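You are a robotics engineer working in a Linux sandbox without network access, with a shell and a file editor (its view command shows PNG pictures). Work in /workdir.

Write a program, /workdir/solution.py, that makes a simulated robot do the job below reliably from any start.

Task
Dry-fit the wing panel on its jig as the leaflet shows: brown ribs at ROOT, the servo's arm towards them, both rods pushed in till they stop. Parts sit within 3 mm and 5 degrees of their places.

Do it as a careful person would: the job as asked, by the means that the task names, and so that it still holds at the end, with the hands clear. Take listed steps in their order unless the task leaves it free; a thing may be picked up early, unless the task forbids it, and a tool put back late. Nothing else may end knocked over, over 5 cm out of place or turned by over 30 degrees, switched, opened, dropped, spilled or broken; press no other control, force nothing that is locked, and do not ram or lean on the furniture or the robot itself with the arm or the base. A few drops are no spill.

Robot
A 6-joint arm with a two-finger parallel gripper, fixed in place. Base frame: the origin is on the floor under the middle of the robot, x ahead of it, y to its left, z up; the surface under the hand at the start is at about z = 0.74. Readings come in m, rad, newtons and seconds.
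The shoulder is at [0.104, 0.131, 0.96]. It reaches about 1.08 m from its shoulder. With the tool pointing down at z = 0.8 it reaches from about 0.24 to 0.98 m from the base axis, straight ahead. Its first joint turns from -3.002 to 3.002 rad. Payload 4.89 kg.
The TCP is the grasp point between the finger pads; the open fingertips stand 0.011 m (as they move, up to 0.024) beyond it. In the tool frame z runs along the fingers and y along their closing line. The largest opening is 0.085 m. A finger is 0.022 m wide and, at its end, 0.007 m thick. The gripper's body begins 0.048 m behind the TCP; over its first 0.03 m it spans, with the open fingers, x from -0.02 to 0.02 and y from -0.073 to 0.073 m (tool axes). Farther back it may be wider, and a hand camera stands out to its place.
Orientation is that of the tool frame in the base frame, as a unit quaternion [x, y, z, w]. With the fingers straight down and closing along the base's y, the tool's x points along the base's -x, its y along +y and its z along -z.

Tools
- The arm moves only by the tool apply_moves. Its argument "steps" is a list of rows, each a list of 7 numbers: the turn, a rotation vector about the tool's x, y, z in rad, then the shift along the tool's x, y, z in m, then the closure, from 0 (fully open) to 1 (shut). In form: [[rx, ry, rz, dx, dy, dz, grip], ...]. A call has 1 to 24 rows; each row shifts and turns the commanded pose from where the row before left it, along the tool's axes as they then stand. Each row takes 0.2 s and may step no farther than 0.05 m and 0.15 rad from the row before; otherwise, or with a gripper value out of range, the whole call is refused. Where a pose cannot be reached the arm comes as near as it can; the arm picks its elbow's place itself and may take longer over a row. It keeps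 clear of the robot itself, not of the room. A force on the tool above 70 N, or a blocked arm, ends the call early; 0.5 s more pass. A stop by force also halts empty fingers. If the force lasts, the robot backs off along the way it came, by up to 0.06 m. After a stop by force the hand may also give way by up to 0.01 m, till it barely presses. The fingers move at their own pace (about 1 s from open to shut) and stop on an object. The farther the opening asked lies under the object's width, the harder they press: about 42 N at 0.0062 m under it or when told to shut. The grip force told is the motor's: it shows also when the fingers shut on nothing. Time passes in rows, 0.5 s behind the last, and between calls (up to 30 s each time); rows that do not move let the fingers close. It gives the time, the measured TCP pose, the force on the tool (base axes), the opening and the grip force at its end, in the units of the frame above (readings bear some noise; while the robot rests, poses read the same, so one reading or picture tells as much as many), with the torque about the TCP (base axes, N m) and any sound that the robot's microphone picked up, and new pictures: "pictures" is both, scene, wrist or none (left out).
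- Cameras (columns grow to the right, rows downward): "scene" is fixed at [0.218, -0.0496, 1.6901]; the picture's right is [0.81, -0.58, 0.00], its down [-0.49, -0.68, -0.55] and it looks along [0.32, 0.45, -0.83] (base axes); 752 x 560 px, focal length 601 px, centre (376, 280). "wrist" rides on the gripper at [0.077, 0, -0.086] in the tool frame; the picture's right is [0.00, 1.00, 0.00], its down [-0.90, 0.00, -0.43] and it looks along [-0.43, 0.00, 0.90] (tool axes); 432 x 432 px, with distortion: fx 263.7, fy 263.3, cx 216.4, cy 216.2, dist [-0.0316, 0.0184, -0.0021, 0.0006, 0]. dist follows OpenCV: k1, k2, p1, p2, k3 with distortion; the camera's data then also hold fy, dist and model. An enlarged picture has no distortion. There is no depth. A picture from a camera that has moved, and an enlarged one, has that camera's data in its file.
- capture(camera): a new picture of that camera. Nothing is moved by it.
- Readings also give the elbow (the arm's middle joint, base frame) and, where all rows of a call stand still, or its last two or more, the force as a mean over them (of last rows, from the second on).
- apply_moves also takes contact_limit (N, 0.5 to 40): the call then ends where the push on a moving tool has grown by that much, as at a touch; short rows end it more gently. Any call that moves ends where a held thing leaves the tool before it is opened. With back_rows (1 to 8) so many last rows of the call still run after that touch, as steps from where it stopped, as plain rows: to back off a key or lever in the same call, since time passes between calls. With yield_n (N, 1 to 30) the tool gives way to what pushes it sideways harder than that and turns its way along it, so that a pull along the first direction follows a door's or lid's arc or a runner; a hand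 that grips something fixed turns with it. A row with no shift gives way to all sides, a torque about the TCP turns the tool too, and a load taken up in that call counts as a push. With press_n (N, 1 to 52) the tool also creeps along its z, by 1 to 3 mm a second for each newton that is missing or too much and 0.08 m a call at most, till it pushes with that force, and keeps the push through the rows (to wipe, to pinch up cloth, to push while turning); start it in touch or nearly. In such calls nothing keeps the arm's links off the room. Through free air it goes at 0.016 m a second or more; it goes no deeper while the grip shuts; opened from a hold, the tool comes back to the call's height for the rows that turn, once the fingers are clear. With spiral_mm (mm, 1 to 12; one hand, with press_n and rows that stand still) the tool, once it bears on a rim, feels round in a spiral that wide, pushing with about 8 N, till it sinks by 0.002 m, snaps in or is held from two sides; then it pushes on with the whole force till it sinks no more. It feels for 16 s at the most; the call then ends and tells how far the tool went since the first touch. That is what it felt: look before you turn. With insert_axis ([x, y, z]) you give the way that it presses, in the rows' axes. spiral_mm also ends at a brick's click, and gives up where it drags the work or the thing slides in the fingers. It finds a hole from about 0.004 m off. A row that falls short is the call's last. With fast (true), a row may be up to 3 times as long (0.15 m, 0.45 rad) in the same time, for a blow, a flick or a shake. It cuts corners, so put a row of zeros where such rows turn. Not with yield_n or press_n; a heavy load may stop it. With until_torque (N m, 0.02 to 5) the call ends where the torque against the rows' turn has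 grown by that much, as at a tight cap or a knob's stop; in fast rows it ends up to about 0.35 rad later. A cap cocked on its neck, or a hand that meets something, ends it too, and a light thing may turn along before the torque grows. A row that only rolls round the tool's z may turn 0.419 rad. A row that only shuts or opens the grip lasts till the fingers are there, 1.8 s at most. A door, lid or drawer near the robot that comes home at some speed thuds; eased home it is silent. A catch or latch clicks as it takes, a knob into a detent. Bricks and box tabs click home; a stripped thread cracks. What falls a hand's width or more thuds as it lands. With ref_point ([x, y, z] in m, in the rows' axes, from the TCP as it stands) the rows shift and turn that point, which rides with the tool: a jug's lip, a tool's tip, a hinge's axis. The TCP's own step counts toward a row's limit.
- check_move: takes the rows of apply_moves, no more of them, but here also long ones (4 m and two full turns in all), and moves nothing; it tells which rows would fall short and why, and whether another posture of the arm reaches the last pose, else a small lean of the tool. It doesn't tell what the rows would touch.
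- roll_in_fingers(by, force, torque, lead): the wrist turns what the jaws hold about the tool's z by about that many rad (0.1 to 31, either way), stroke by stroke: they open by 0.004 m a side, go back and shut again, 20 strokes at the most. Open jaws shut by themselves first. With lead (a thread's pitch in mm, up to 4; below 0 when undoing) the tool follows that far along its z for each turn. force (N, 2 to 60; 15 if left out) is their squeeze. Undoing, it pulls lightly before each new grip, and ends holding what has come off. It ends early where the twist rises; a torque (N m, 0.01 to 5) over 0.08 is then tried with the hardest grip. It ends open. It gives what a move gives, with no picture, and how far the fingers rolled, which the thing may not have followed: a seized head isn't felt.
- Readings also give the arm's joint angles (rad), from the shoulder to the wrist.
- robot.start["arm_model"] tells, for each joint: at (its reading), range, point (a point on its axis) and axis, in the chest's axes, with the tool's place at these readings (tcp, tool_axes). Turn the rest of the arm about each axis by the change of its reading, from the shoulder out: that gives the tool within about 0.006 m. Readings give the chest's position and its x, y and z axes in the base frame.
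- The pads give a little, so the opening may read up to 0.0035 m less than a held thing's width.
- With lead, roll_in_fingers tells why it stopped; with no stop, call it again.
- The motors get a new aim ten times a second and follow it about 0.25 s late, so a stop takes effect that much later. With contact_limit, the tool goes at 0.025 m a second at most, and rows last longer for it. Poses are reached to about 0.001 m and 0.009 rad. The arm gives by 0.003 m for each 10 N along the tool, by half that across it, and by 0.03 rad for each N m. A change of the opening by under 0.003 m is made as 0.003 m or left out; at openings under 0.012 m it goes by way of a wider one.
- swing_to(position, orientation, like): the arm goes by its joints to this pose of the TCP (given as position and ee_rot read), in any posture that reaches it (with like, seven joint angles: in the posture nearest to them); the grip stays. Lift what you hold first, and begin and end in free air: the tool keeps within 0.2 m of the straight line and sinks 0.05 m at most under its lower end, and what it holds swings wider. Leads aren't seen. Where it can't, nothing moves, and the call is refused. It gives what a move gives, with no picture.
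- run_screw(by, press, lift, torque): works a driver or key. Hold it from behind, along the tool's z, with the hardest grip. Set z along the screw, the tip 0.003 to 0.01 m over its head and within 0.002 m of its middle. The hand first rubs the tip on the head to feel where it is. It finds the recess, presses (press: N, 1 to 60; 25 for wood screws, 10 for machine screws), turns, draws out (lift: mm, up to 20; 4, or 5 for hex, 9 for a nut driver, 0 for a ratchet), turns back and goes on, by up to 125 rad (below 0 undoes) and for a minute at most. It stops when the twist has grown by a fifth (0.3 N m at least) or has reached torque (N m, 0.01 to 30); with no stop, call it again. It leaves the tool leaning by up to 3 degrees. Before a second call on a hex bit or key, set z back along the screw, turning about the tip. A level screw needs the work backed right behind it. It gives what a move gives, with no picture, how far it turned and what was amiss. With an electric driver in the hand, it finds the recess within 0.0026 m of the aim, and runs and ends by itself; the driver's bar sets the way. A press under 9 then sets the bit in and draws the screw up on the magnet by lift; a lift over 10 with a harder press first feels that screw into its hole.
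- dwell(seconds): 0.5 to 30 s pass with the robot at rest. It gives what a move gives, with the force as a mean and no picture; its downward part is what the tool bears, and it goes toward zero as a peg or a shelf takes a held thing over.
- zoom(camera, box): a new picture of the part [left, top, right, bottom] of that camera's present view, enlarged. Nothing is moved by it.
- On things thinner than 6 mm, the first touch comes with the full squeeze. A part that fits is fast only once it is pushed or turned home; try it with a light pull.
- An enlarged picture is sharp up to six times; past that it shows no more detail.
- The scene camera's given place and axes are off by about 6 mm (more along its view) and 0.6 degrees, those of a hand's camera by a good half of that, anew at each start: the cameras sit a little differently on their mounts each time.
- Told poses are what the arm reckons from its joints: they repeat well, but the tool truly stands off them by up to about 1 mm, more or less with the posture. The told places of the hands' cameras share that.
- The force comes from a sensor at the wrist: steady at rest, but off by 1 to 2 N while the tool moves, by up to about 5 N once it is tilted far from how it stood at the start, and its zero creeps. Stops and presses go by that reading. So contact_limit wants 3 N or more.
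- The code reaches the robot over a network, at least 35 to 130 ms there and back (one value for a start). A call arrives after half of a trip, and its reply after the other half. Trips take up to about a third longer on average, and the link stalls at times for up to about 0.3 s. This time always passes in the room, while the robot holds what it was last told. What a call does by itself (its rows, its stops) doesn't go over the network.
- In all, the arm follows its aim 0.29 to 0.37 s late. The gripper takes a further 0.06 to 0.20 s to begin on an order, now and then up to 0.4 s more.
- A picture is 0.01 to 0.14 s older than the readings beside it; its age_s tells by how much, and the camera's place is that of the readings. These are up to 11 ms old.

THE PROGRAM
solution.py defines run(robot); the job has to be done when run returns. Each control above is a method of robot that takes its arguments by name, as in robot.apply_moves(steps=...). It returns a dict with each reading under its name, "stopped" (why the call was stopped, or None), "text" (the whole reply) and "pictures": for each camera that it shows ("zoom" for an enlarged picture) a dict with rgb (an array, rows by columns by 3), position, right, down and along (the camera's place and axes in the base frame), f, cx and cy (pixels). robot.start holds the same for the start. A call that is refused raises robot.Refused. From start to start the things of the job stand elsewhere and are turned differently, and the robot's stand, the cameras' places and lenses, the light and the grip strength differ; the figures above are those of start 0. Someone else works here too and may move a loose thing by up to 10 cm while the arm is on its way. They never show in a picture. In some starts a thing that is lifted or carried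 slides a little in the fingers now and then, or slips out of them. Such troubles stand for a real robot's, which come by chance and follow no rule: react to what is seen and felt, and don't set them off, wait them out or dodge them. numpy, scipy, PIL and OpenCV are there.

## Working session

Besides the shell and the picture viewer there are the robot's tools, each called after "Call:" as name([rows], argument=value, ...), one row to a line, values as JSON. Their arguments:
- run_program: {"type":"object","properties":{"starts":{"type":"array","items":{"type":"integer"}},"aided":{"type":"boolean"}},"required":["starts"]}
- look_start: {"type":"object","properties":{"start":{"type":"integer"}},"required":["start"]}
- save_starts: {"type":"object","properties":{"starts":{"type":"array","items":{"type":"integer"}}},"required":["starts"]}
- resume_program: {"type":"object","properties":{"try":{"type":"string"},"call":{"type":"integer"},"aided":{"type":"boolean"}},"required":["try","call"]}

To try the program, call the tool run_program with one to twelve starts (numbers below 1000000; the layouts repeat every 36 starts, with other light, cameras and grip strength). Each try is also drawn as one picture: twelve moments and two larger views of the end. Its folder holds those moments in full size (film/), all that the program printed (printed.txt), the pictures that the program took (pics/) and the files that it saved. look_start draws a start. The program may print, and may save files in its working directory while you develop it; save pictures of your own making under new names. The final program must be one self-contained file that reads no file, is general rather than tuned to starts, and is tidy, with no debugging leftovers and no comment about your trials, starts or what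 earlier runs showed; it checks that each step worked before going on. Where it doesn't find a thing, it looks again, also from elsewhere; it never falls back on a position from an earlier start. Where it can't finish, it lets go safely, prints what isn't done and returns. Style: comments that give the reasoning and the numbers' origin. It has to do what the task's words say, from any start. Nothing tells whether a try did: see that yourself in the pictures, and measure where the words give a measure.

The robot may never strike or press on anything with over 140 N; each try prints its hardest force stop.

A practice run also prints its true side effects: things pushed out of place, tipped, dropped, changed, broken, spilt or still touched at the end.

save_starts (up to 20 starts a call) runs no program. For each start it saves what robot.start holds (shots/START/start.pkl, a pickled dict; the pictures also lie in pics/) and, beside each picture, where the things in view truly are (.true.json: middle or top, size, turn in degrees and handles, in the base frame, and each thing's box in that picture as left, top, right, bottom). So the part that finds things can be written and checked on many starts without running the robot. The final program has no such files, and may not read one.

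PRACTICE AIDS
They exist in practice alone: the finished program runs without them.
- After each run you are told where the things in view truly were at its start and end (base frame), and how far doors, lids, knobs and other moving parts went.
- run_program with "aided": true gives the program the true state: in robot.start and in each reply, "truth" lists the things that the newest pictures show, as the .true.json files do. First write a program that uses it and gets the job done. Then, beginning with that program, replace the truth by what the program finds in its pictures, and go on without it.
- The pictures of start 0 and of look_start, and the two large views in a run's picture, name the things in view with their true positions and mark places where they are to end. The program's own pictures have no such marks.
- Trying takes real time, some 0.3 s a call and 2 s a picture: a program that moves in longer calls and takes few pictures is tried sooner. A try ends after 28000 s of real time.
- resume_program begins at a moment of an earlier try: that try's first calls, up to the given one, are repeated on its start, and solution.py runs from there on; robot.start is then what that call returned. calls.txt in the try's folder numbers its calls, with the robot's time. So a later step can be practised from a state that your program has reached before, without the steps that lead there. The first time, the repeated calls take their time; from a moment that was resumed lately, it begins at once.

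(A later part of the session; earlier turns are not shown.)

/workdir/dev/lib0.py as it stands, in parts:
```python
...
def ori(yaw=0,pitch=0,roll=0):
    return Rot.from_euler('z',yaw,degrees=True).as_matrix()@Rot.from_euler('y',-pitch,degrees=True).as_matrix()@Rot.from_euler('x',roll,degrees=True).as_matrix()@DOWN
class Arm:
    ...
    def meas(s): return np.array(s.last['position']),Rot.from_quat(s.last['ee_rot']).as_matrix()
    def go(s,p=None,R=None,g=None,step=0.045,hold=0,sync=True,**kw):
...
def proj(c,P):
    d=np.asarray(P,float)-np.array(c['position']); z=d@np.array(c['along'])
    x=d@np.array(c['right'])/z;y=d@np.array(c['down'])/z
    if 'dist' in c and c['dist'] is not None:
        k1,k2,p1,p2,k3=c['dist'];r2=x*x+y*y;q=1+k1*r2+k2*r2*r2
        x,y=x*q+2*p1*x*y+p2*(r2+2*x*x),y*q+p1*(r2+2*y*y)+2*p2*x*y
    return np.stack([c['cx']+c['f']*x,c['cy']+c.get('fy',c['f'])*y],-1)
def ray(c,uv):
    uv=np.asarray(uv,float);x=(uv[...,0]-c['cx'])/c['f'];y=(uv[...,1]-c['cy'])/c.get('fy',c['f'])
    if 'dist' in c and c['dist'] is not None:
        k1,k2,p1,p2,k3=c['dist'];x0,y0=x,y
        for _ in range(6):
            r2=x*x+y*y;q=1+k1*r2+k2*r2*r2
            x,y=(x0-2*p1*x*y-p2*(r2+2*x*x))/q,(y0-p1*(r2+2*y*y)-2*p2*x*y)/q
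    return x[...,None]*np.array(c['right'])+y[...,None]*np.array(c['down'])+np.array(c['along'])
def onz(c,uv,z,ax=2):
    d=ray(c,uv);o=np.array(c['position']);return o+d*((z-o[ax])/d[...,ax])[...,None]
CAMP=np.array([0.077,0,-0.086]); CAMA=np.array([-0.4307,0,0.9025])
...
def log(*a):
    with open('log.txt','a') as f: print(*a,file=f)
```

View /tmp/b.png

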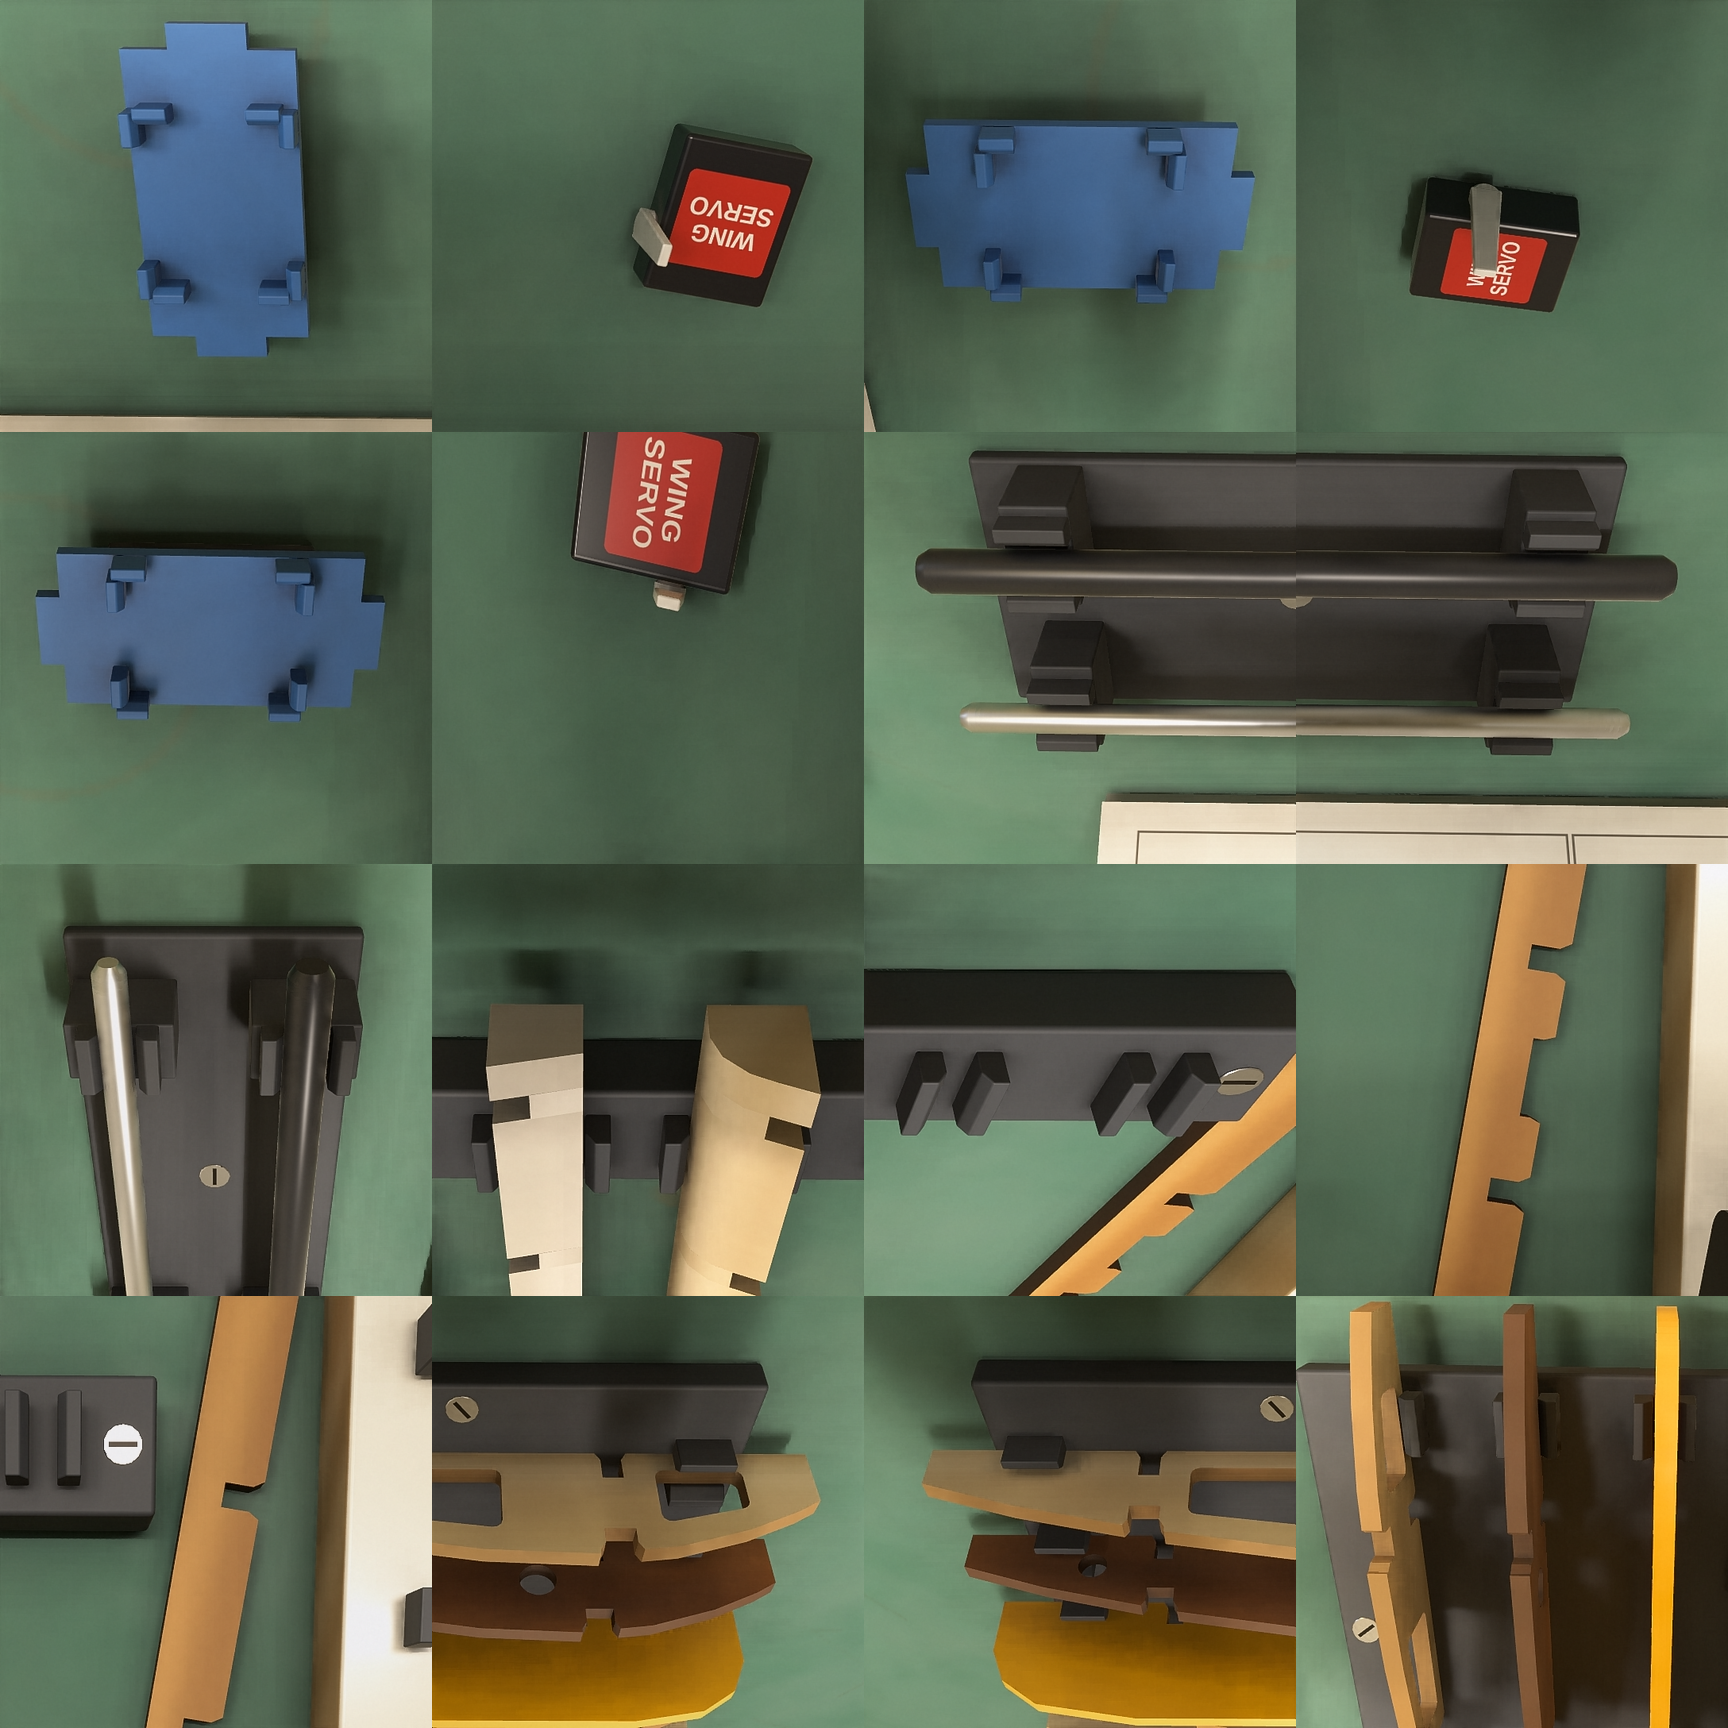

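```bash
cd /workdir; cat > dev/ba0.py <<'E'
import sys; sys.path.insert(0,'dev')
from lib0 import *
from scipy.optimize import least_squares
from scipy.ndimage import map_coordinates, gaussian_filter
S=pickle.load(open('runs/007_start0/survey.pkl','rb'))
if __name__=='__main__':
  for n,cs in S.items():
    c=cs[0];R=Rot.from_quat(c['read']['ee_rot']).as_matrix()
    print(n,R.T@(np.array(c['position'])-c['read']['position'])*1e3,R.T@c['along'],R.T@c['right'], (np.array(cs[-1]['position'])-c['position'])*1e3, np.array(cs[-1]['along'])-c['along'])
def ortho(c,o,u,v,nu,nv):
    g=np.mgrid[0:nv,0:nu]; P=np.array(o)+g[1][...,None]*np.array(u)+g[0][...,None]*np.array(v)
    uv=proj(c,P).astype(np.float32); return cv2.remap(c['rgb'],uv[...,0],uv[...,1],cv2.INTER_CUBIC)
if __name__=='__main__':
  ims=[ortho(S['j0'][k],[0.48,0.25,0.758],[0,.0004,0],[.0004,0,0],1000,600) for k in (1,2)]
  cv2.imwrite('/tmp/a.png',np.maximum(*ims)[...,::-1])
E
python3 dev/ba0.py
```

```text
j0 [ 77.1677  -0.9518 -86.0189] [-0.4307  0.001   0.9025] [ 0.0022  1.     -0.    ] [ 0.1 -0.1  0. ] [0.0001 0.0004 0.0001]
j1 [ 76.8376   0.2031 -85.7265] [-0.4277 -0.0007  0.9039] [-0.0002  1.      0.0006] [0.  0.  0.1] [ 0.     -0.0001  0.    ]
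j2 [ 76.4372   0.1706 -85.8253] [-0.4301 -0.      0.9027] [0.0004 1.     0.0003] [ 0.  -0.1 -0.1] [0. 0. 0.]
j3 [ 76.8864  -0.1914 -86.0629] [-0.4292 -0.0015  0.9033] [-0.0003  1.      0.0015] [0. 0. 0.] [ 0.     -0.0001  0.    ]
j4 [ 77.1614  -0.4176 -86.1526] [-0.4312  0.0005  0.9023] [ 0.0012  1.     -0.0001] [0.  0.  0.1] [ 0.0001 -0.0001  0.0001]
j5 [ 77.1872   0.3673 -85.8471] [-0.4306 -0.0001  0.9026] [0.0003 1.     0.0003] [0.  0.  0.1] [0.0001 0.     0.    ]
j6 [ 77.1286  -0.7688 -85.7172] [-0.4313 -0.0005  0.9024] [0.0021 0.9999 0.0016] [ 0.  -0.1  0. ] [0.     0.0001 0.0002]
tray0 [ 77.2433  -0.3517 -85.6916] [-0.4317  0.      0.9021] [0.0023 1.     0.001 ] [ 0.1 -0.2 -0.3] [-0.0002 -0.0001  0.    ]
tray1 [ 77.001   -0.2333 -86.2936] [-0.4283  0.0011  0.9036] [ 0.002   1.     -0.0003] [-0.1  0.   0. ] [ 0.0001  0.     -0.0001]
tray2 [ 76.5879  -0.1081 -85.8415] [-0.431   0.0012  0.9023] [ 0.0007  1.     -0.0009] [0. 0. 0.] [ 0.0001 -0.0001  0.    ]
rod0 [ 77.1499  -0.3015 -86.207 ] [-0.4305 -0.0002  0.9026] [0.002  1.     0.0013] [0.  0.1 0. ] [-0.0001 -0.0003 -0.0001]
rod1 [ 77.1942   0.3563 -86.    ] [-0.429  -0.0002  0.9033] [0.0003 1.     0.0002] [0. 0. 0.] [0. 0. 0.]
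end0 [ 76.9752  -0.3601 -86.0511] [-0.4299  0.0002  0.9028] [0.0005 1.     0.    ] [0. 0. 0.] [-0.0002 -0.0001 -0.0003]
end1 [ 77.0059  -0.4487 -85.6886] [-0.4313  0.      0.9022] [0.0007 1.     0.0003] [0. 0. 0.] [0.0004 0.0001 0.    ]
rib0 [ 76.9019   0.116  -85.9067] [-0.4294  0.0015  0.9032] [ 0.0008  1.     -0.0013] [ 0.  -0.1 -0.1] [0.0002 0.0001 0.0001]
rib1 [ 77.1189   0.0213 -85.5798] [-0.4324 -0.001   0.9016] [0.0003 1.     0.0011] [0. 0. 0.] [-0.0001  0.0002 -0.0001]
```

View /tmp/a.png

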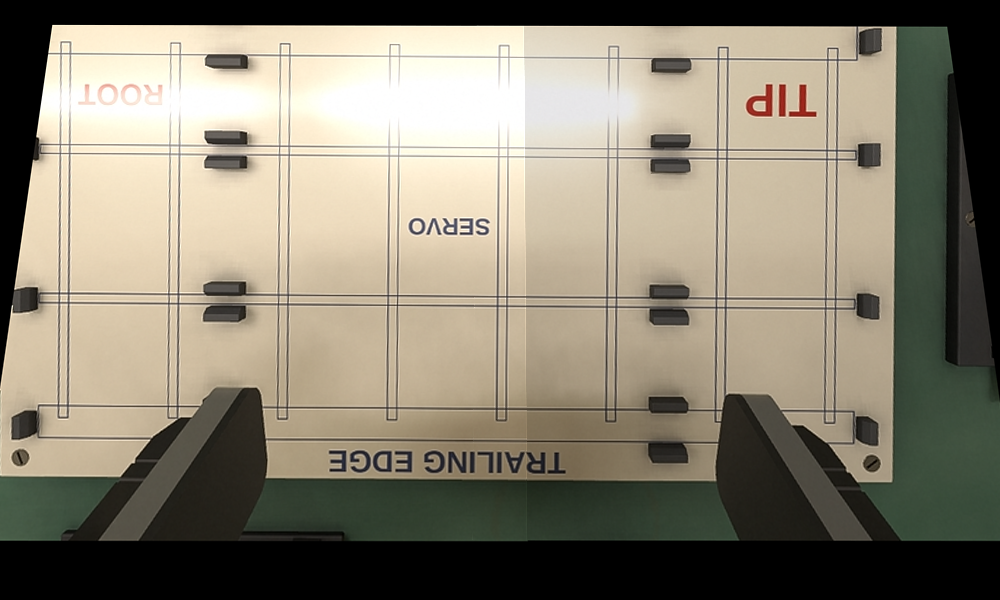

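```bash
cd /workdir; cat > dev/ba1.py <<'E'
from ba0 import *
def axes(c): 
    M=np.array([c['right'],c['down'],c['along']],float).T; U,_,V=np.linalg.svd(M); return U@V
def withpose(c,p,R):
    d=dict(c); d['position']=p; d['right'],d['down'],d['along']=R.T; return d
ST=np.arange(-3.5,4)*0.044
# lines along v (const u), along u (const v)
U0=np.array([-84,-70,-34,-30,26,30,71,84])*1e-3
V0=np.sort(np.r_[ST-.002,ST+.002])
def samples(U,V):
    P=[];T=[];I=[]
    for i,u in enumerate(U):
        for v in np.arange(-.16,.161,.004):
            if np.abs(V-v).min()<.003 or abs(abs(v)-.088)<.014: continue
            P.append([u,v,0]);T.append([0,1,0]);I.append(i)
    for j,v in enumerate(V):
        for u in np.arange(-.066,.068,.004):
            if np.abs(U-u).min()<.003: continue
            P.append([u,v,0]);T.append([1,0,0]);I.append(len(U)+j)
    return np.array(P,float),np.array(T,float),np.array(I)
def ridge(c,P,T,rng):
    g=np.log(c['rgb'][...,0].astype(np.float32)+8); g=gaussian_filter(g,0.6)
    N=np.cross(T,[0,0,1.]); uv=proj(c,P); n=proj(c,P+N*1e-3)-uv; t=proj(c,P+T*1e-3)-uv; sc=np.linalg.norm(n,axis=1)
    s=np.arange(-rng,rng+.01,.05)
    def prof(off): 
        return np.mean([map_coordinates(g,(uv[:,None]+n[:,None]*(s+off)[None,:,None]+t[:,None]*k).transpose(2,0,1)[::-1],order=1,mode='nearest') for k in (-.8,-.4,0,.4,.8)],0)
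    m=prof(0);l=prof(-.9);r=prof(.9); sco=np.minimum(l,r)-m
    k=(l+r-2*m).argmax(1); ar=np.arange(len(k))
    ok=(sco[ar,k]>0.05)&(k>0)&(k<len(s)-1)&(uv>4).all(1)&(uv<428).all(1)&(np.minimum(l,r)[ar,k]>np.log(90))
    return uv+n*s[k][:,None],ok
views=[(n,c) for n in S if n[0]=='j' for c in S[n][1:]]
P,T,I=samples(U0,V0); O=np.array([0.5724,0.4296,0.758])
# per-view coarse search
poses=[]
for n,c in views:
    g=np.log(c['rgb'][...,0].astype(np.float32)+8); d=np.clip(gaussian_filter(g,2.5)-gaussian_filter(g,1),0,.08)
    best=(-1,)
    for yaw in np.arange(-.016,.017,.004):
      for sc in (0.98,.99,1,1.01,1.02):
        Rz=Rot.from_rotvec([0,0,yaw]).as_matrix()
        for dx in np.arange(-8,8,.5)*1e-3:
            for dy in np.arange(-8,8,.5)*1e-3:
                pass
    im=ortho(dict(c,rgb=d),O+[-.11,-.19,0],[0,.0005,0],[.0005,0,0],760,440)
    for yaw in np.arange(-.016,.017,.004):
      for sc in (0.98,.99,1,1.01,1.02):
        tm=np.zeros((400,720),np.float32); Q=P@Rot.from_rotvec([0,0,yaw]).as_matrix().T*sc
        tm[np.rint((Q[:,0]+.1)/.0005).astype(int),np.rint((Q[:,1]+.18)/.0005).astype(int)]=1
        r=cv2.matchTemplate(im,tm,cv2.TM_CCORR); i,j=np.unravel_index(r.argmax(),r.shape)
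        if r.max()>best[0]: best=(r.max(),yaw,sc,(i-20)*.0005,(j-20)*.0005)
    _,yaw,sc,dx,dy=best
    Q=P@Rot.from_rotvec([0,0,yaw]).as_matrix().T*sc+O+[dx,dy,0]
    uv,ok=ridge(c,Q,T,1.5); poses.append([uv,ok]); print(n,best,ok.sum())
def camof(c,x): return withpose(c,np.array(c['position'])+x[:3],Rot.from_rotvec(x[3:]).as_matrix()@axes(c))
X=np.zeros((len(views),6)); L=np.r_[U0,V0]
def res(z):
    X=z[:6*len(views)].reshape(-1,6); L=z[6*len(views):]; out=[(L[8:]-V0)*100,[(L[0]+L[7])*1e4]]
    for (n,c),x,(uv,ok) in zip(views,X,poses):
        q=onz(camof(c,x),uv[ok],O[2])-O
        out.append((np.where(I[ok]<8,q[:,0],q[:,1])-L[I[ok]])*1e3)
    return np.concatenate(out)
z=np.r_[X.ravel(),L]
for it in range(3):
    r=least_squares(res,z,loss='cauchy',f_scale=.15,x_scale=1e-3); z=r.x
    X=z[:6*len(views)].reshape(-1,6); L=z[6*len(views):]
    P,T,I2=samples(U0,V0); P[I<8,0]=L[I[I<8]]; P[I>=8,1]=L[I[I>=8]]
    poses=[list(ridge(camof(c,x),P+O,T,1.0)) for (n,c),x in zip(views,X)]
    print(np.median(np.abs(r.fun)),L*1e3)
cams=[camof(c,x) for (n,c),x in zip(views,X)]
for (n,c),x in zip(views,X): print(n,x*1e3)
for mode in ('cam','tool'):
    def told(n,c):
        if mode=='cam': return np.array(c['position']),axes(c)
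        rd=S[n][0]['read'];R=Rot.from_quat(rd['ee_rot']).as_matrix()
        return rd['position']+R@CAMP,R@np.array([[0,1,0],[-.9025,0,-.4307],[-.4307,0,.9025]]).T
    def r2(y):
        out=[]
        for (n,c),k in zip(views,cams):
            p,R=told(n,c); p=p+R@y[:3]; R=R@Rot.from_rotvec(y[3:6]).as_matrix()
            J=Rot.from_rotvec(y[9:12]).as_matrix(); p2=O+y[6:9]+J@(k['position']-O); R2=J@axes(k)
            dp=p+R[:,2]*.15-p2-R2[:,2]*.15
            out.append(np.r_[dp*1e3,Rot.from_matrix(R@R2.T).as_rotvec()*200])
        return np.concatenate(out)
    r=least_squares(r2,np.zeros(12),x_scale=1e-3); print(mode,r.x*1e3);print(r.fun.reshape(-1,6).round(2))
    if mode=='cam': pickle.dump((r.x,O),open('dev/he0.pkl','wb'))
E
cd dev; sed -i "s#open('runs/#open('/workdir/runs/#" ba0.py; cd ..; python3 dev/ba1.py
```

```text
j0 (np.float32(34.43016), np.float64(-0.008), 1, np.float64(0.0), np.float64(-0.0005)) 491
j0 (np.float32(28.260424), np.float64(-0.008), 1, np.float64(0.0), np.float64(-0.001)) 364
j1 (np.float32(40.65621), np.float64(-0.008), 0.99, np.float64(0.0035), np.float64(-0.001)) 495
j2 (np.float32(35.190594), np.float64(-0.008), 0.99, np.float64(0.001), np.float64(0.0035)) 430
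j3 (np.float32(30.536858), np.float64(-0.008), 0.99, np.float64(0.0), np.float64(0.0)) 388
j4 (np.float32(15.825292), np.float64(-0.008), 0.98, np.float64(0.001), np.float64(-0.002)) 227
j5 (np.float32(30.214428), np.float64(-0.008), 0.98, np.float64(0.0045000000000000005), np.float64(-0.0035)) 431
j6 (np.float32(14.228955), np.float64(-0.008), 0.98, np.float64(-0.001), np.float64(0.002)) 180
0.0008001987188734072 [ -1.0394  -0.8687  -0.418   -0.3739   0.3216   0.3683   0.8799   1.0394 -22.2922 -22.2456 -21.7483 -21.7014 -21.2046 -21.1575 -20.6606 -20.6134 -20.1162
 -20.0695 -19.5715 -19.525  -19.0267 -18.9806 -18.4821 -18.4332]
0.0 [  -1.0394   -0.8687   -0.418    -0.3739    0.3216    0.3683    0.8799    1.0394 -156.     -152.     -112.     -108.      -68.      -64.      -24.
  -20.       20.       24.       64.       68.      108.      112.      152.      156.    ]
0.0 [  -1.0394   -0.8687   -0.418    -0.3739    0.3216    0.3683    0.8799    1.0394 -156.     -152.     -112.     -108.      -68.      -64.      -24.
  -20.       20.       24.       64.       68.      108.      112.      152.      156.    ]
j0 [  21.9184  -40.5151 -242.9418    2.6872   -1.0493    7.6981]
j0 [  21.9116  -40.4141 -242.9433    2.0529   -3.0547    7.6449]
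j1 [ -21.764    53.5048 -195.8278    4.1112   -0.6305    8.2364]
j2 [ -22.9304 -133.7653 -195.8269   -2.1029    2.0752    8.0131]
j3 [  71.6834  -39.822  -195.4343   -0.6666   -2.4433    7.9772]
j4 [ 100.5139   78.1979 -100.4261   -4.298    -2.1714    6.6127]
j5 [ -22.1602  200.1595 -101.114     3.6274   -3.7367    6.1739]
j6 [  45.7135  -78.6478 -128.7648    0.6436   -5.8265    6.3277]
cam [  -7.7019   57.1983  149.6756   11.187   -66.9539  120.3448   49.8237   19.8843   73.8446   -9.1868   33.2456 -148.1868]
[[ 17.59   6.84  32.96  -7.69  -3.66   2.11]
 [ 17.33   6.9   32.92  -7.5   -3.27   2.11]
 [-11.73  41.33  11.11  -1.83  -8.04   0.56]
 [-28.11  -0.11  10.12   4.    -5.77   0.49]
 [  0.71  12.33  12.62   0.1   -4.     0.55]
 [  7.08 -98.54 -23.27  12.42  -4.82   2.47]
 [-19.98 -68.75 -25.18  -0.74   4.2    2.74]
 [ 17.11 100.   -51.29   0.67   8.15   4.35]]
tool [  -7.7082   57.4849  149.4422   12.1849  -66.5989  119.5664   50.0021   20.3037   74.3275   -8.568    34.1231 -148.2092]
[[ 17.66   6.87  32.72  -7.94  -3.62   1.89]
 [ 17.37   6.98  32.67  -7.79  -3.21   1.9 ]
 [-11.86  41.54  11.64  -1.47  -8.08   0.8 ]
 [-28.33  -0.13  10.33   3.93  -6.01   0.54]
 [  0.98  12.55  12.69   0.29  -4.31   0.83]
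 [  7.   -98.75 -23.73  12.35  -4.66   2.41]
 [-19.81 -69.19 -25.3   -1.04   4.06   2.89]
 [ 16.99 100.13 -51.03   0.85   8.4    4.24]]
```

```bash
cd /workdir; python3 - <<'E'
s=open('dev/ba1.py').read()
s=s.replace("out=[(L[8:]-V0)*100,[(L[0]+L[7])*1e4]]","out=[[0.,0.]]; L=L.copy(); L[7]=-L[0]; L[[8,-1]]=V0[[0,-1]]")
s=s.replace("L=z[6*len(views):]\n    P,T,I2","L=z[6*len(views):].copy(); L[7]=-L[0]; L[[8,-1]]=V0[[0,-1]]\n    P,T,I2")
s=s.replace("; print(n,best,ok.sum())","").replace("for (n,c),x in zip(views,X): print(n,x*1e3)","").replace("    print(np.median(np.abs(r.fun)),L*1e3)","print(np.median(np.abs(r.fun)),L*1e3)")
open('dev/ba1.py','w').write(s)
E
python3 dev/ba1.py
```

```text
0.05266501274691325 [ -84.0404  -70.2415  -33.7932  -30.2374   26.0021   29.7764   71.135    84.0404 -156.     -152.2291 -112.031  -108.2274  -68.0704  -64.2572  -24.0807
  -20.2587   19.9333   23.6947   63.9703   67.731   108.0229  111.7475  152.0483  156.    ]
cam [ 0.7246  1.3476 -1.2388 -2.9114  2.8363 -8.7036  2.1795  0.9436  0.2123 -1.0505 -0.6916  1.1666]
[[-0.17 -0.12  0.04 -0.12 -0.27  0.06]
 [ 0.15 -0.25  0.09  0.09  0.23  0.07]
 [ 0.06  0.08 -0.19 -0.02 -0.   -0.07]
 [ 0.24  0.   -0.07  0.03 -0.05 -0.02]
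 [ 0.11 -0.03  0.09  0.11 -0.01 -0.02]
 [-0.13  0.22  0.31  0.09  0.   -0.  ]
 [-0.07  0.11 -0.13 -0.02 -0.04  0.1 ]
 [-0.19 -0.02 -0.13 -0.16  0.   -0.08]]
tool [  0.4702   1.4877  -1.0508  -2.1553   3.898  -10.9501   2.3252   1.4399   0.1991  -0.5037  -0.4195   2.7742]
[[-0.19  0.11 -0.2  -0.28 -0.17 -0.18]
 [ 0.11  0.05 -0.16 -0.1   0.35 -0.15]
 [ 0.08 -0.01  0.07  0.41  0.05  0.19]
 [-0.11 -0.02  0.08 -0.06 -0.16  0.03]
 [ 0.2  -0.14 -0.02  0.31 -0.26  0.25]
 [-0.12 -0.03  0.03 -0.12  0.23 -0.09]
 [ 0.04 -0.13 -0.01 -0.25 -0.22  0.21]
 [-0.    0.18  0.2   0.02  0.19 -0.26]]
```

```bash
cd /workdir; cat > dev/meas.py <<'E'
from ba0 import *
def axes(c): 
    M=np.array([c['right'],c['down'],c['along']],float).T; U,_,V=np.linalg.svd(M); return U@V
he,_=pickle.load(open('/workdir/dev/he0.pkl','rb'))
def cal(c):
    d=dict(c);R=axes(c); d['position']=np.array(c['position'])+R@he[:3]; d['right'],d['down'],d['along']=(R@Rot.from_rotvec(he[3:6]).as_matrix()).T; return d
S6=pickle.load(open('/workdir/runs/006_start0/survey.pkl','rb'))
def grid(im,u0,v0,s,step=5,flipv=False):
    im=np.ascontiguousarray(im); ov=im.copy()
    for u in np.arange(np.ceil(u0/step)*step,u0+im.shape[1]*s,step):
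        x=int(round((u-u0)/s)); cv2.line(ov,(x,0),(x,im.shape[0]),(0,255,255),1)
        if u%10==0: cv2.putText(im,'%d'%u,(x+2,10),0,.4,(255,255,255),1)
    for k in range(-60,60):
        v=k*step; y=int(round((v0-v)/s if flipv else (v-v0)/s))
        if 0<=y<im.shape[0]: cv2.line(ov,(0,y),(im.shape[1],y),(0,255,255),1); cv2.putText(im,'%d'%v,(0,y-2),0,.4,(255,255,255),1)
    return cv2.addWeighted(im,.75,ov,.25,0)
def tri(obs):
    A=np.zeros((3,3));b=np.zeros(3)
    for c,uv in obs:
        c=cal(c);d=ray(c,uv);d/=np.linalg.norm(d);M=np.eye(3)-np.outer(d,d);A+=M;b+=M@c['position']
    return np.linalg.solve(A,b)
if __name__=='__main__':
    rows=[]
    for y in (0.6625,0.6915,0.7205):
        ims=[ortho(cal(S['rib0'][k]),[0.569-.08,y,0.748+.038],[.0001,0,0],[0,0,-.0001],1600,410) for k in (1,2)]
        im=ims[0].copy(); im[:,800:]=ims[1][:,800:]; rows.append(grid(im,-80,38,.1,flipv=True))
    a=np.radians(-9); u=np.array([np.cos(a),np.sin(a),0]);v=np.array([-u[1],u[0],0])
    ims=[ortho(cal(S['end1'][k]),np.array([.583,.221,.744])-.11*u+.012*v,u*1e-4,-v*1e-4,1600,240) for k in (1,2)]
    im=ims[1].copy(); im[:,780:]=ims[0][:,780:]; rows.append(grid(im,-110,12,.1,flipv=True))
    cv2.imwrite('/tmp/a.png',np.vstack(rows)[...,::-1])
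E
python3 dev/meas.py
```

```text
(no output)
```

View /tmp/a.png

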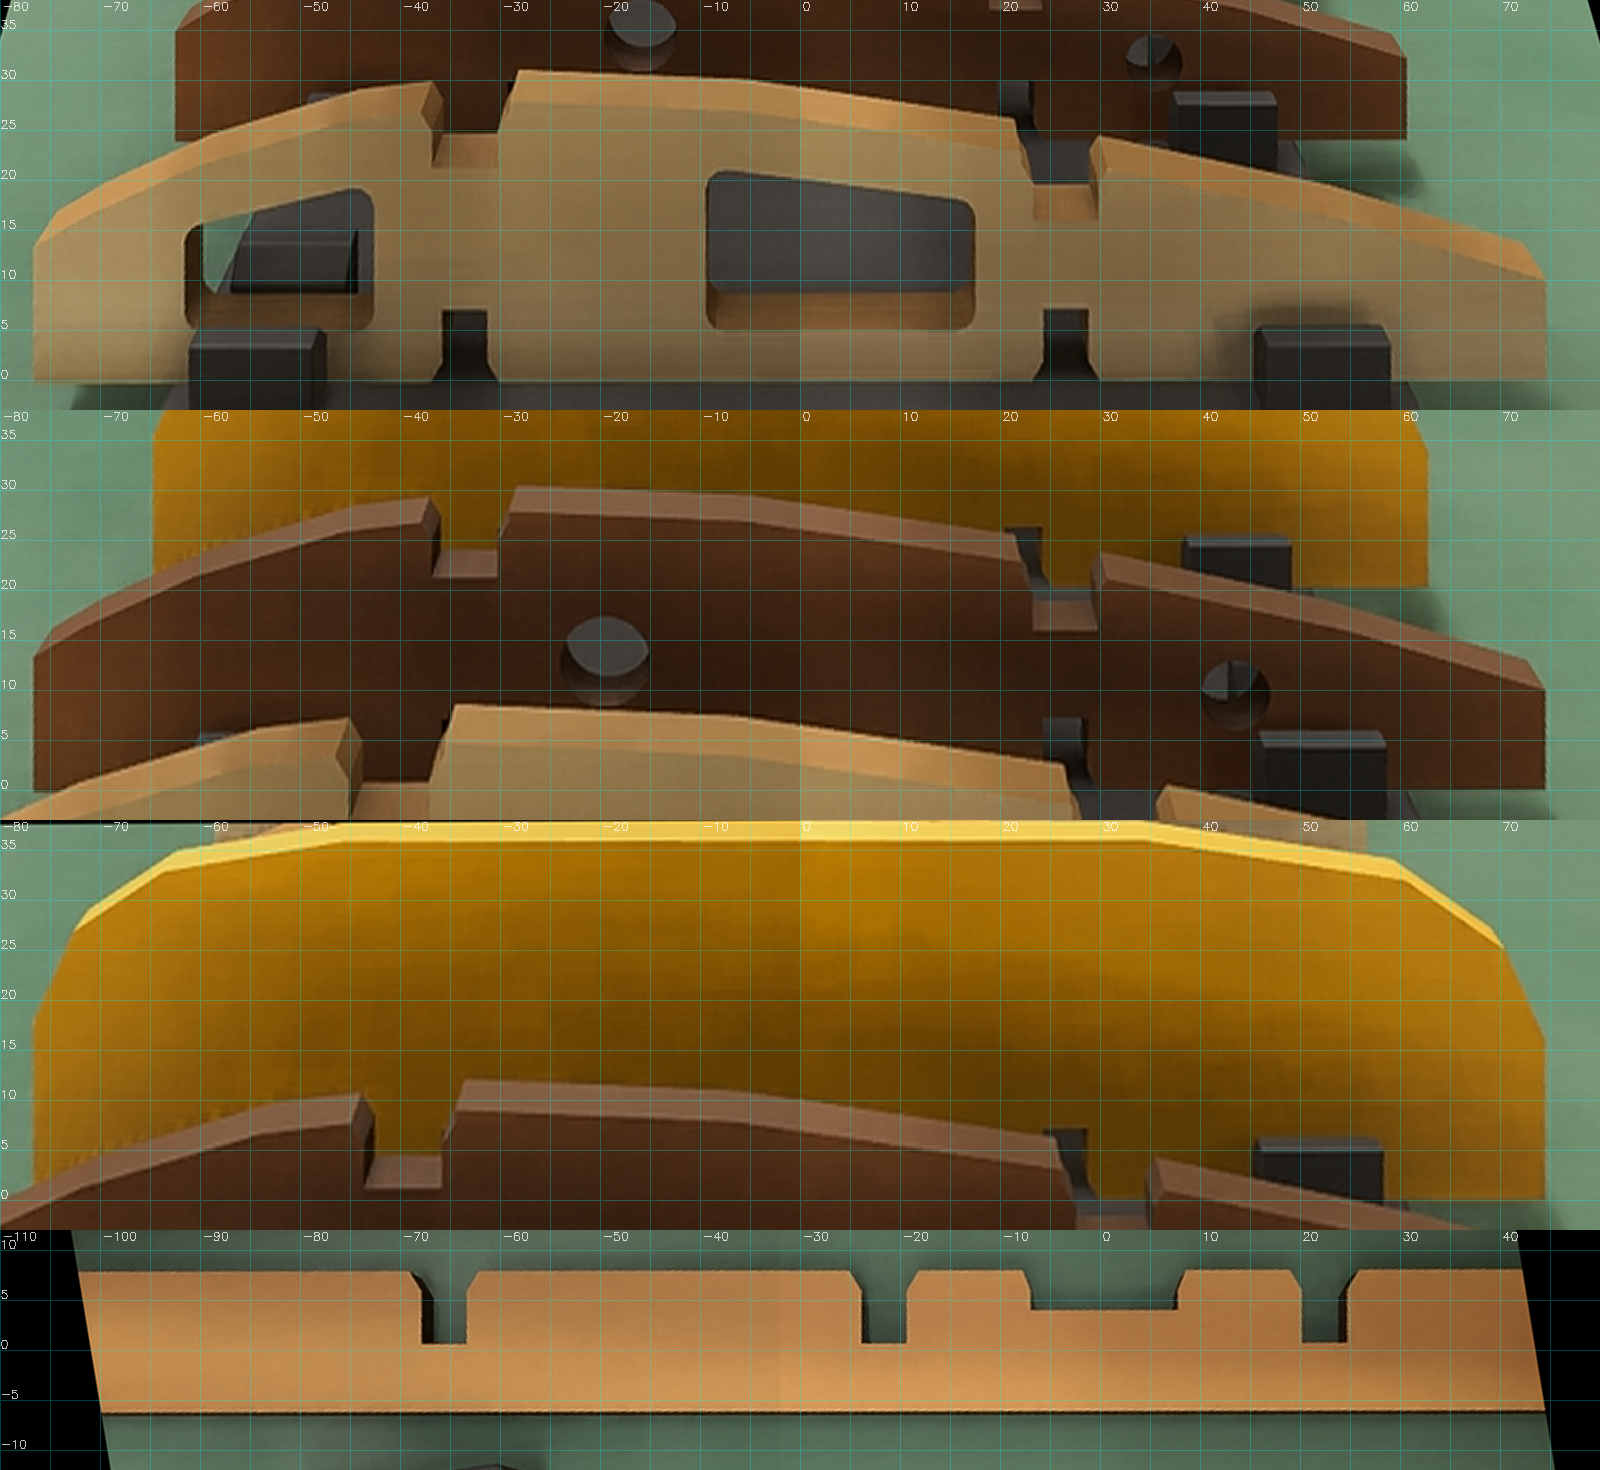

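```bash
cd /workdir; cat > dev/meas2.py <<'E'
from meas import *
t0,t1,t2=S['tray0'],S['tray1'],S['tray2']
# tray corners
def pr(n,o): print(n,(tri(o)*1e3).round(1))
pr('tray -x-y',[(t0[1],(120,49)),(t1[1],(374,128)),(t2[1],(66,702-432))])
pr('tray -x+y',[(t0[1],(297,51)),(t1[1],(350,289)),(t2[1],(57,553-432))])
pr('tray +x-y',[(t0[1],(154,336)),(t1[1],(59,126)),(t2[1],(351,707-432))])
pr('tray +x+y',[(t0[1],(309,337)),(t1[1],(80,287)),(t2[1],(365,558-432))])
pr('servo +x+y top',[(t0[2],(762-432,306)),(t1[2],(1410-1296,294))])
pr('servo -x+y top',[(t0[2],(812-432,159)),(t1[2],(1553-1296,311))])
pr('servo arm tip',[(t0[2],(664-432,255)),(t1[2],(1486-1296,272)),(t2[2],(670-432,603-432))])
pr('servo +x-y top',[(t0[2],(646-432,286)),(t1[2],(1428-1296,214)),(t2[2],(728-432,594-432))])
pr('servo -x-y top',[(t0[2],(688-432,134)),(t1[2],(1578-1296,234)),(t2[2],(571-432,556-432))])
rows=[]
a=ortho(cal(S['end0'][1]),[0.644-.164+.0003,0.095,0.752+.02],[0,.00006,0],[0,0,-.00006],900,380)
b=ortho(cal(S['end0'][2]),[0.644-.141,0.155,0.752+.02],[0,.00006,0],[0,0,-.00006],700,380)
rows.append(np.hstack([grid(a,95,20,.06,flipv=True),grid(b,155,20,.06,flipv=True)]))
import sys
zt=float(sys.argv[1])
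a=ortho(cal(t2[1]),[0.739-.04,0.5+.022,zt],[.0001,0,0],[0,-.0001,0],800,440)
b=ortho(cal(t0[1]),[0.739-.04,0.5+.022,zt],[.0001,0,0],[0,-.0001,0],800,440)
rows.append(np.hstack([grid(a,-40,22,.1,flipv=True),grid(b,-40,22,.1,flipv=True)]))
a=ortho(cal(S6['rack'][3]),[0.644-.075,0.15,0.752+.0115],[.0001,0,0],[0,-.0001,0],800,600)
b=ortho(cal(S['j5'][1]),[0.5746-.05,0.4305-.10,0.758],[.0001,0,0],[0,-.0001,0],800,600)
b=ortho(cal(S6['jig'][1]),[0.5746-.08,0.4305-.06,0.758],[.0001,0,0],[0,-.0001,0],800,600)
rows.append(np.hstack([grid(a,-75,150,.1,flipv=True),grid(b,-80,-60,.1,flipv=True)]))
cv2.imwrite('/tmp/a.png',np.vstack(rows)[...,::-1])
E
python3 dev/meas2.py 0.757
```

```text
tray -x-y [710.9 485.4 757.3]
tray -x+y [711.1 516.5 757.2]
tray +x-y [766.3 485.6 757.6]
tray +x+y [766.2 516.6 757.5]
servo +x+y top [753.7 610.4 750.4]
servo -x+y top [724.7 614.5 751. ]
servo arm tip [738.8 585.8 766.1]
servo +x-y top [749.7 586.7 751.1]
servo -x-y top [720.9 591.7 750.7]
```

View /tmp/a.png

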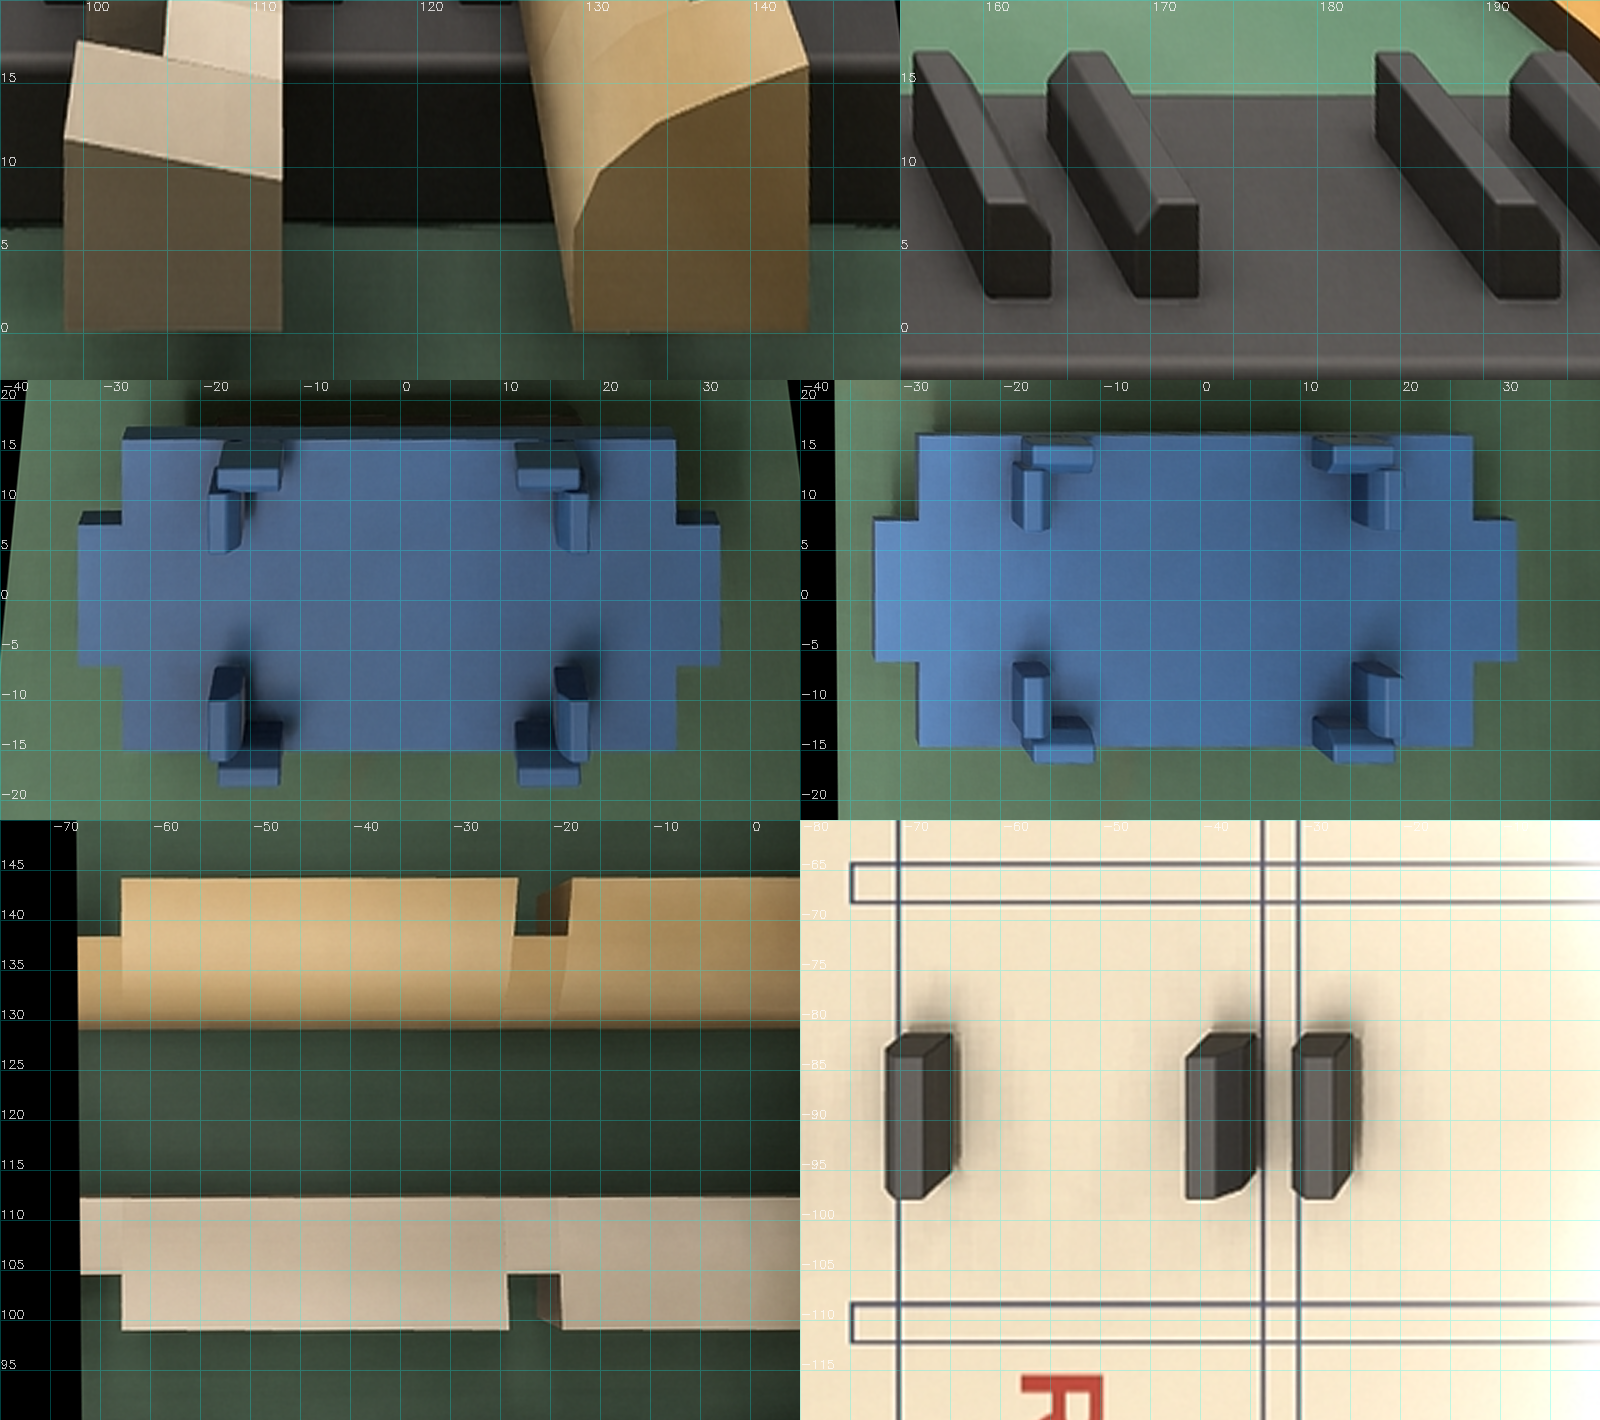

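```bash
cd /workdir; cat dev/lib0.py > solution.py; cat >> solution.py <<'E'
M=np.array([[0,1,0],[-.9025,0,-.4307],[-.4307,0,.9025]]).T
def run(robot):
    a=Arm(robot)
    a.go([0.5,0.43,0.85],ori(0,0))
    P0=np.array([0.5,0.43,0.85]);R0=ori(0,0)
    def st(n,rows,pic=True,**kw):
        t=time.time()
        r=robot.apply_moves(steps=rows,**({'pictures':'wrist'} if pic else {}),**kw); a.last=r
        p,R=a.meas(); s=''
        if pic:
            c=r['pictures']['wrist']; A=np.array([c['right'],c['down'],c['along']]).T; U,_,V=np.linalg.svd(A); Rc=U@V@M.T; pc=c['position']-Rc@CAMP
            s=f"cam {((pc-P0)*1e3).round(2)} {(Rot.from_matrix(Rc@R0.T).as_rotvec()*1e3).round(1)}"
        log(n,((p-P0)*1e3).round(1),(Rot.from_matrix(R@R0.T).as_rotvec()*1e3).round(0),s,r['joint angles'],r['force'],r['stopped'],round(time.time()-t,1))
    Z=[0,0,0,0,0,0,0]
    st('z',[Z]);st('z',[Z])
    for i in range(5): st('x+.3',[[0,0,0,-.0003,0,0,0]])
    for i in range(5): st('x-.3',[[0,0,0,.0003,0,0,0]])
    for i in range(6): st('rz+2',[[0,0,-.002,0,0,0,0]])
    for i in range(8): st('rz-2',[[0,0,.002,0,0,0,0]])
    st('rz+4',[[0,0,-.004,0,0,0,0]])
    for i in range(2):
        st('dn20',[[0,0,0,0,0,.02,0]]);st('up20',[[0,0,0,0,0,-.02,0]])
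    st('y20',[[0,0,0,0,.02,0,0]]);st('y-20',[[0,0,0,0,-.02,0,0]])
    st('x20',[[0,0,0,-.02,0,0,0]]);st('x-20',[[0,0,0,.02,0,0,0]])
    for i in range(3): st('dn5',[[0,0,0,0,0,.005,0]],contact_limit=5)
E
```

```text
(no output)
```

Call:
run_program(starts=[0])

```text
start 0: the program ran to its end; ended at 40 s after 39 calls; force stops 0; side effects: none; picture: runs/008_start0/film.png
truly, at the start (base frame, m): tip plate middle [0.569, 0.722, 0.766], turned -90.0 degrees; pale rib middle [0.569, 0.867, 0.762], turned -90.0 degrees; pale rib middle [0.569, 0.838, 0.762], turned -90.0 degrees; pale rib middle [0.569, 0.78, 0.762], turned -90.0 degrees; pale rib middle [0.569, 0.751, 0.762], turned -90.0 degrees; pale rib middle [0.569, 0.664, 0.762], turned -90.0 degrees; root rib middle [0.569, 0.809, 0.762], turned -90.0 degrees; root rib middle [0.569, 0.693, 0.762], turned -90.0 degrees; slotted spar middle [0.583, 0.221, 0.742], turned -9.0 degrees; slotted spar middle [0.704, 0.074, 0.756], turned -1.0 degrees; leading edge strip middle [0.644, 0.136, 0.76], turned 0.0 degrees; trailing edge strip middle [0.644, 0.105, 0.758], turned 0.0 degrees; top spar middle [0.563, -0.032, 0.743], turned -173.0 degrees; top spar middle [0.644, 0.043, 0.755], turned 0.0 degrees; wing joiner rod middle [0.717, 0.325, 0.764], turned -90.0 degrees; locating rod middle [0.751, 0.325, 0.763], turned -90.0 degrees
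truly, at the end (base frame, m): tip plate middle [0.569, 0.722, 0.766], turned -90.0 degrees; pale rib middle [0.569, 0.867, 0.762], turned -90.0 degrees; pale rib middle [0.569, 0.838, 0.762], turned -90.0 degrees; pale rib middle [0.569, 0.78, 0.762], turned -90.0 degrees; pale rib middle [0.569, 0.751, 0.762], turned -90.0 degrees; pale rib middle [0.569, 0.664, 0.762], turned -90.0 degrees; root rib middle [0.569, 0.809, 0.762], turned -90.0 degrees; root rib middle [0.569, 0.693, 0.762], turned -90.0 degrees; slotted spar middle [0.583, 0.221, 0.742], turned -9.0 degrees; slotted spar middle [0.704, 0.074, 0.756], turned -1.0 degrees; leading edge strip middle [0.644, 0.136, 0.76], turned 0.0 degrees; trailing edge strip middle [0.644, 0.105, 0.758], turned 0.0 degrees; top spar middle [0.563, -0.032, 0.743], turned -173.0 degrees; top spar middle [0.644, 0.043, 0.755], turned 0.0 degrees; wing joiner rod middle [0.717, 0.325, 0.764], turned -90.0 degrees; locating rod middle [0.751, 0.325, 0.763], turned -90.0 degrees
```

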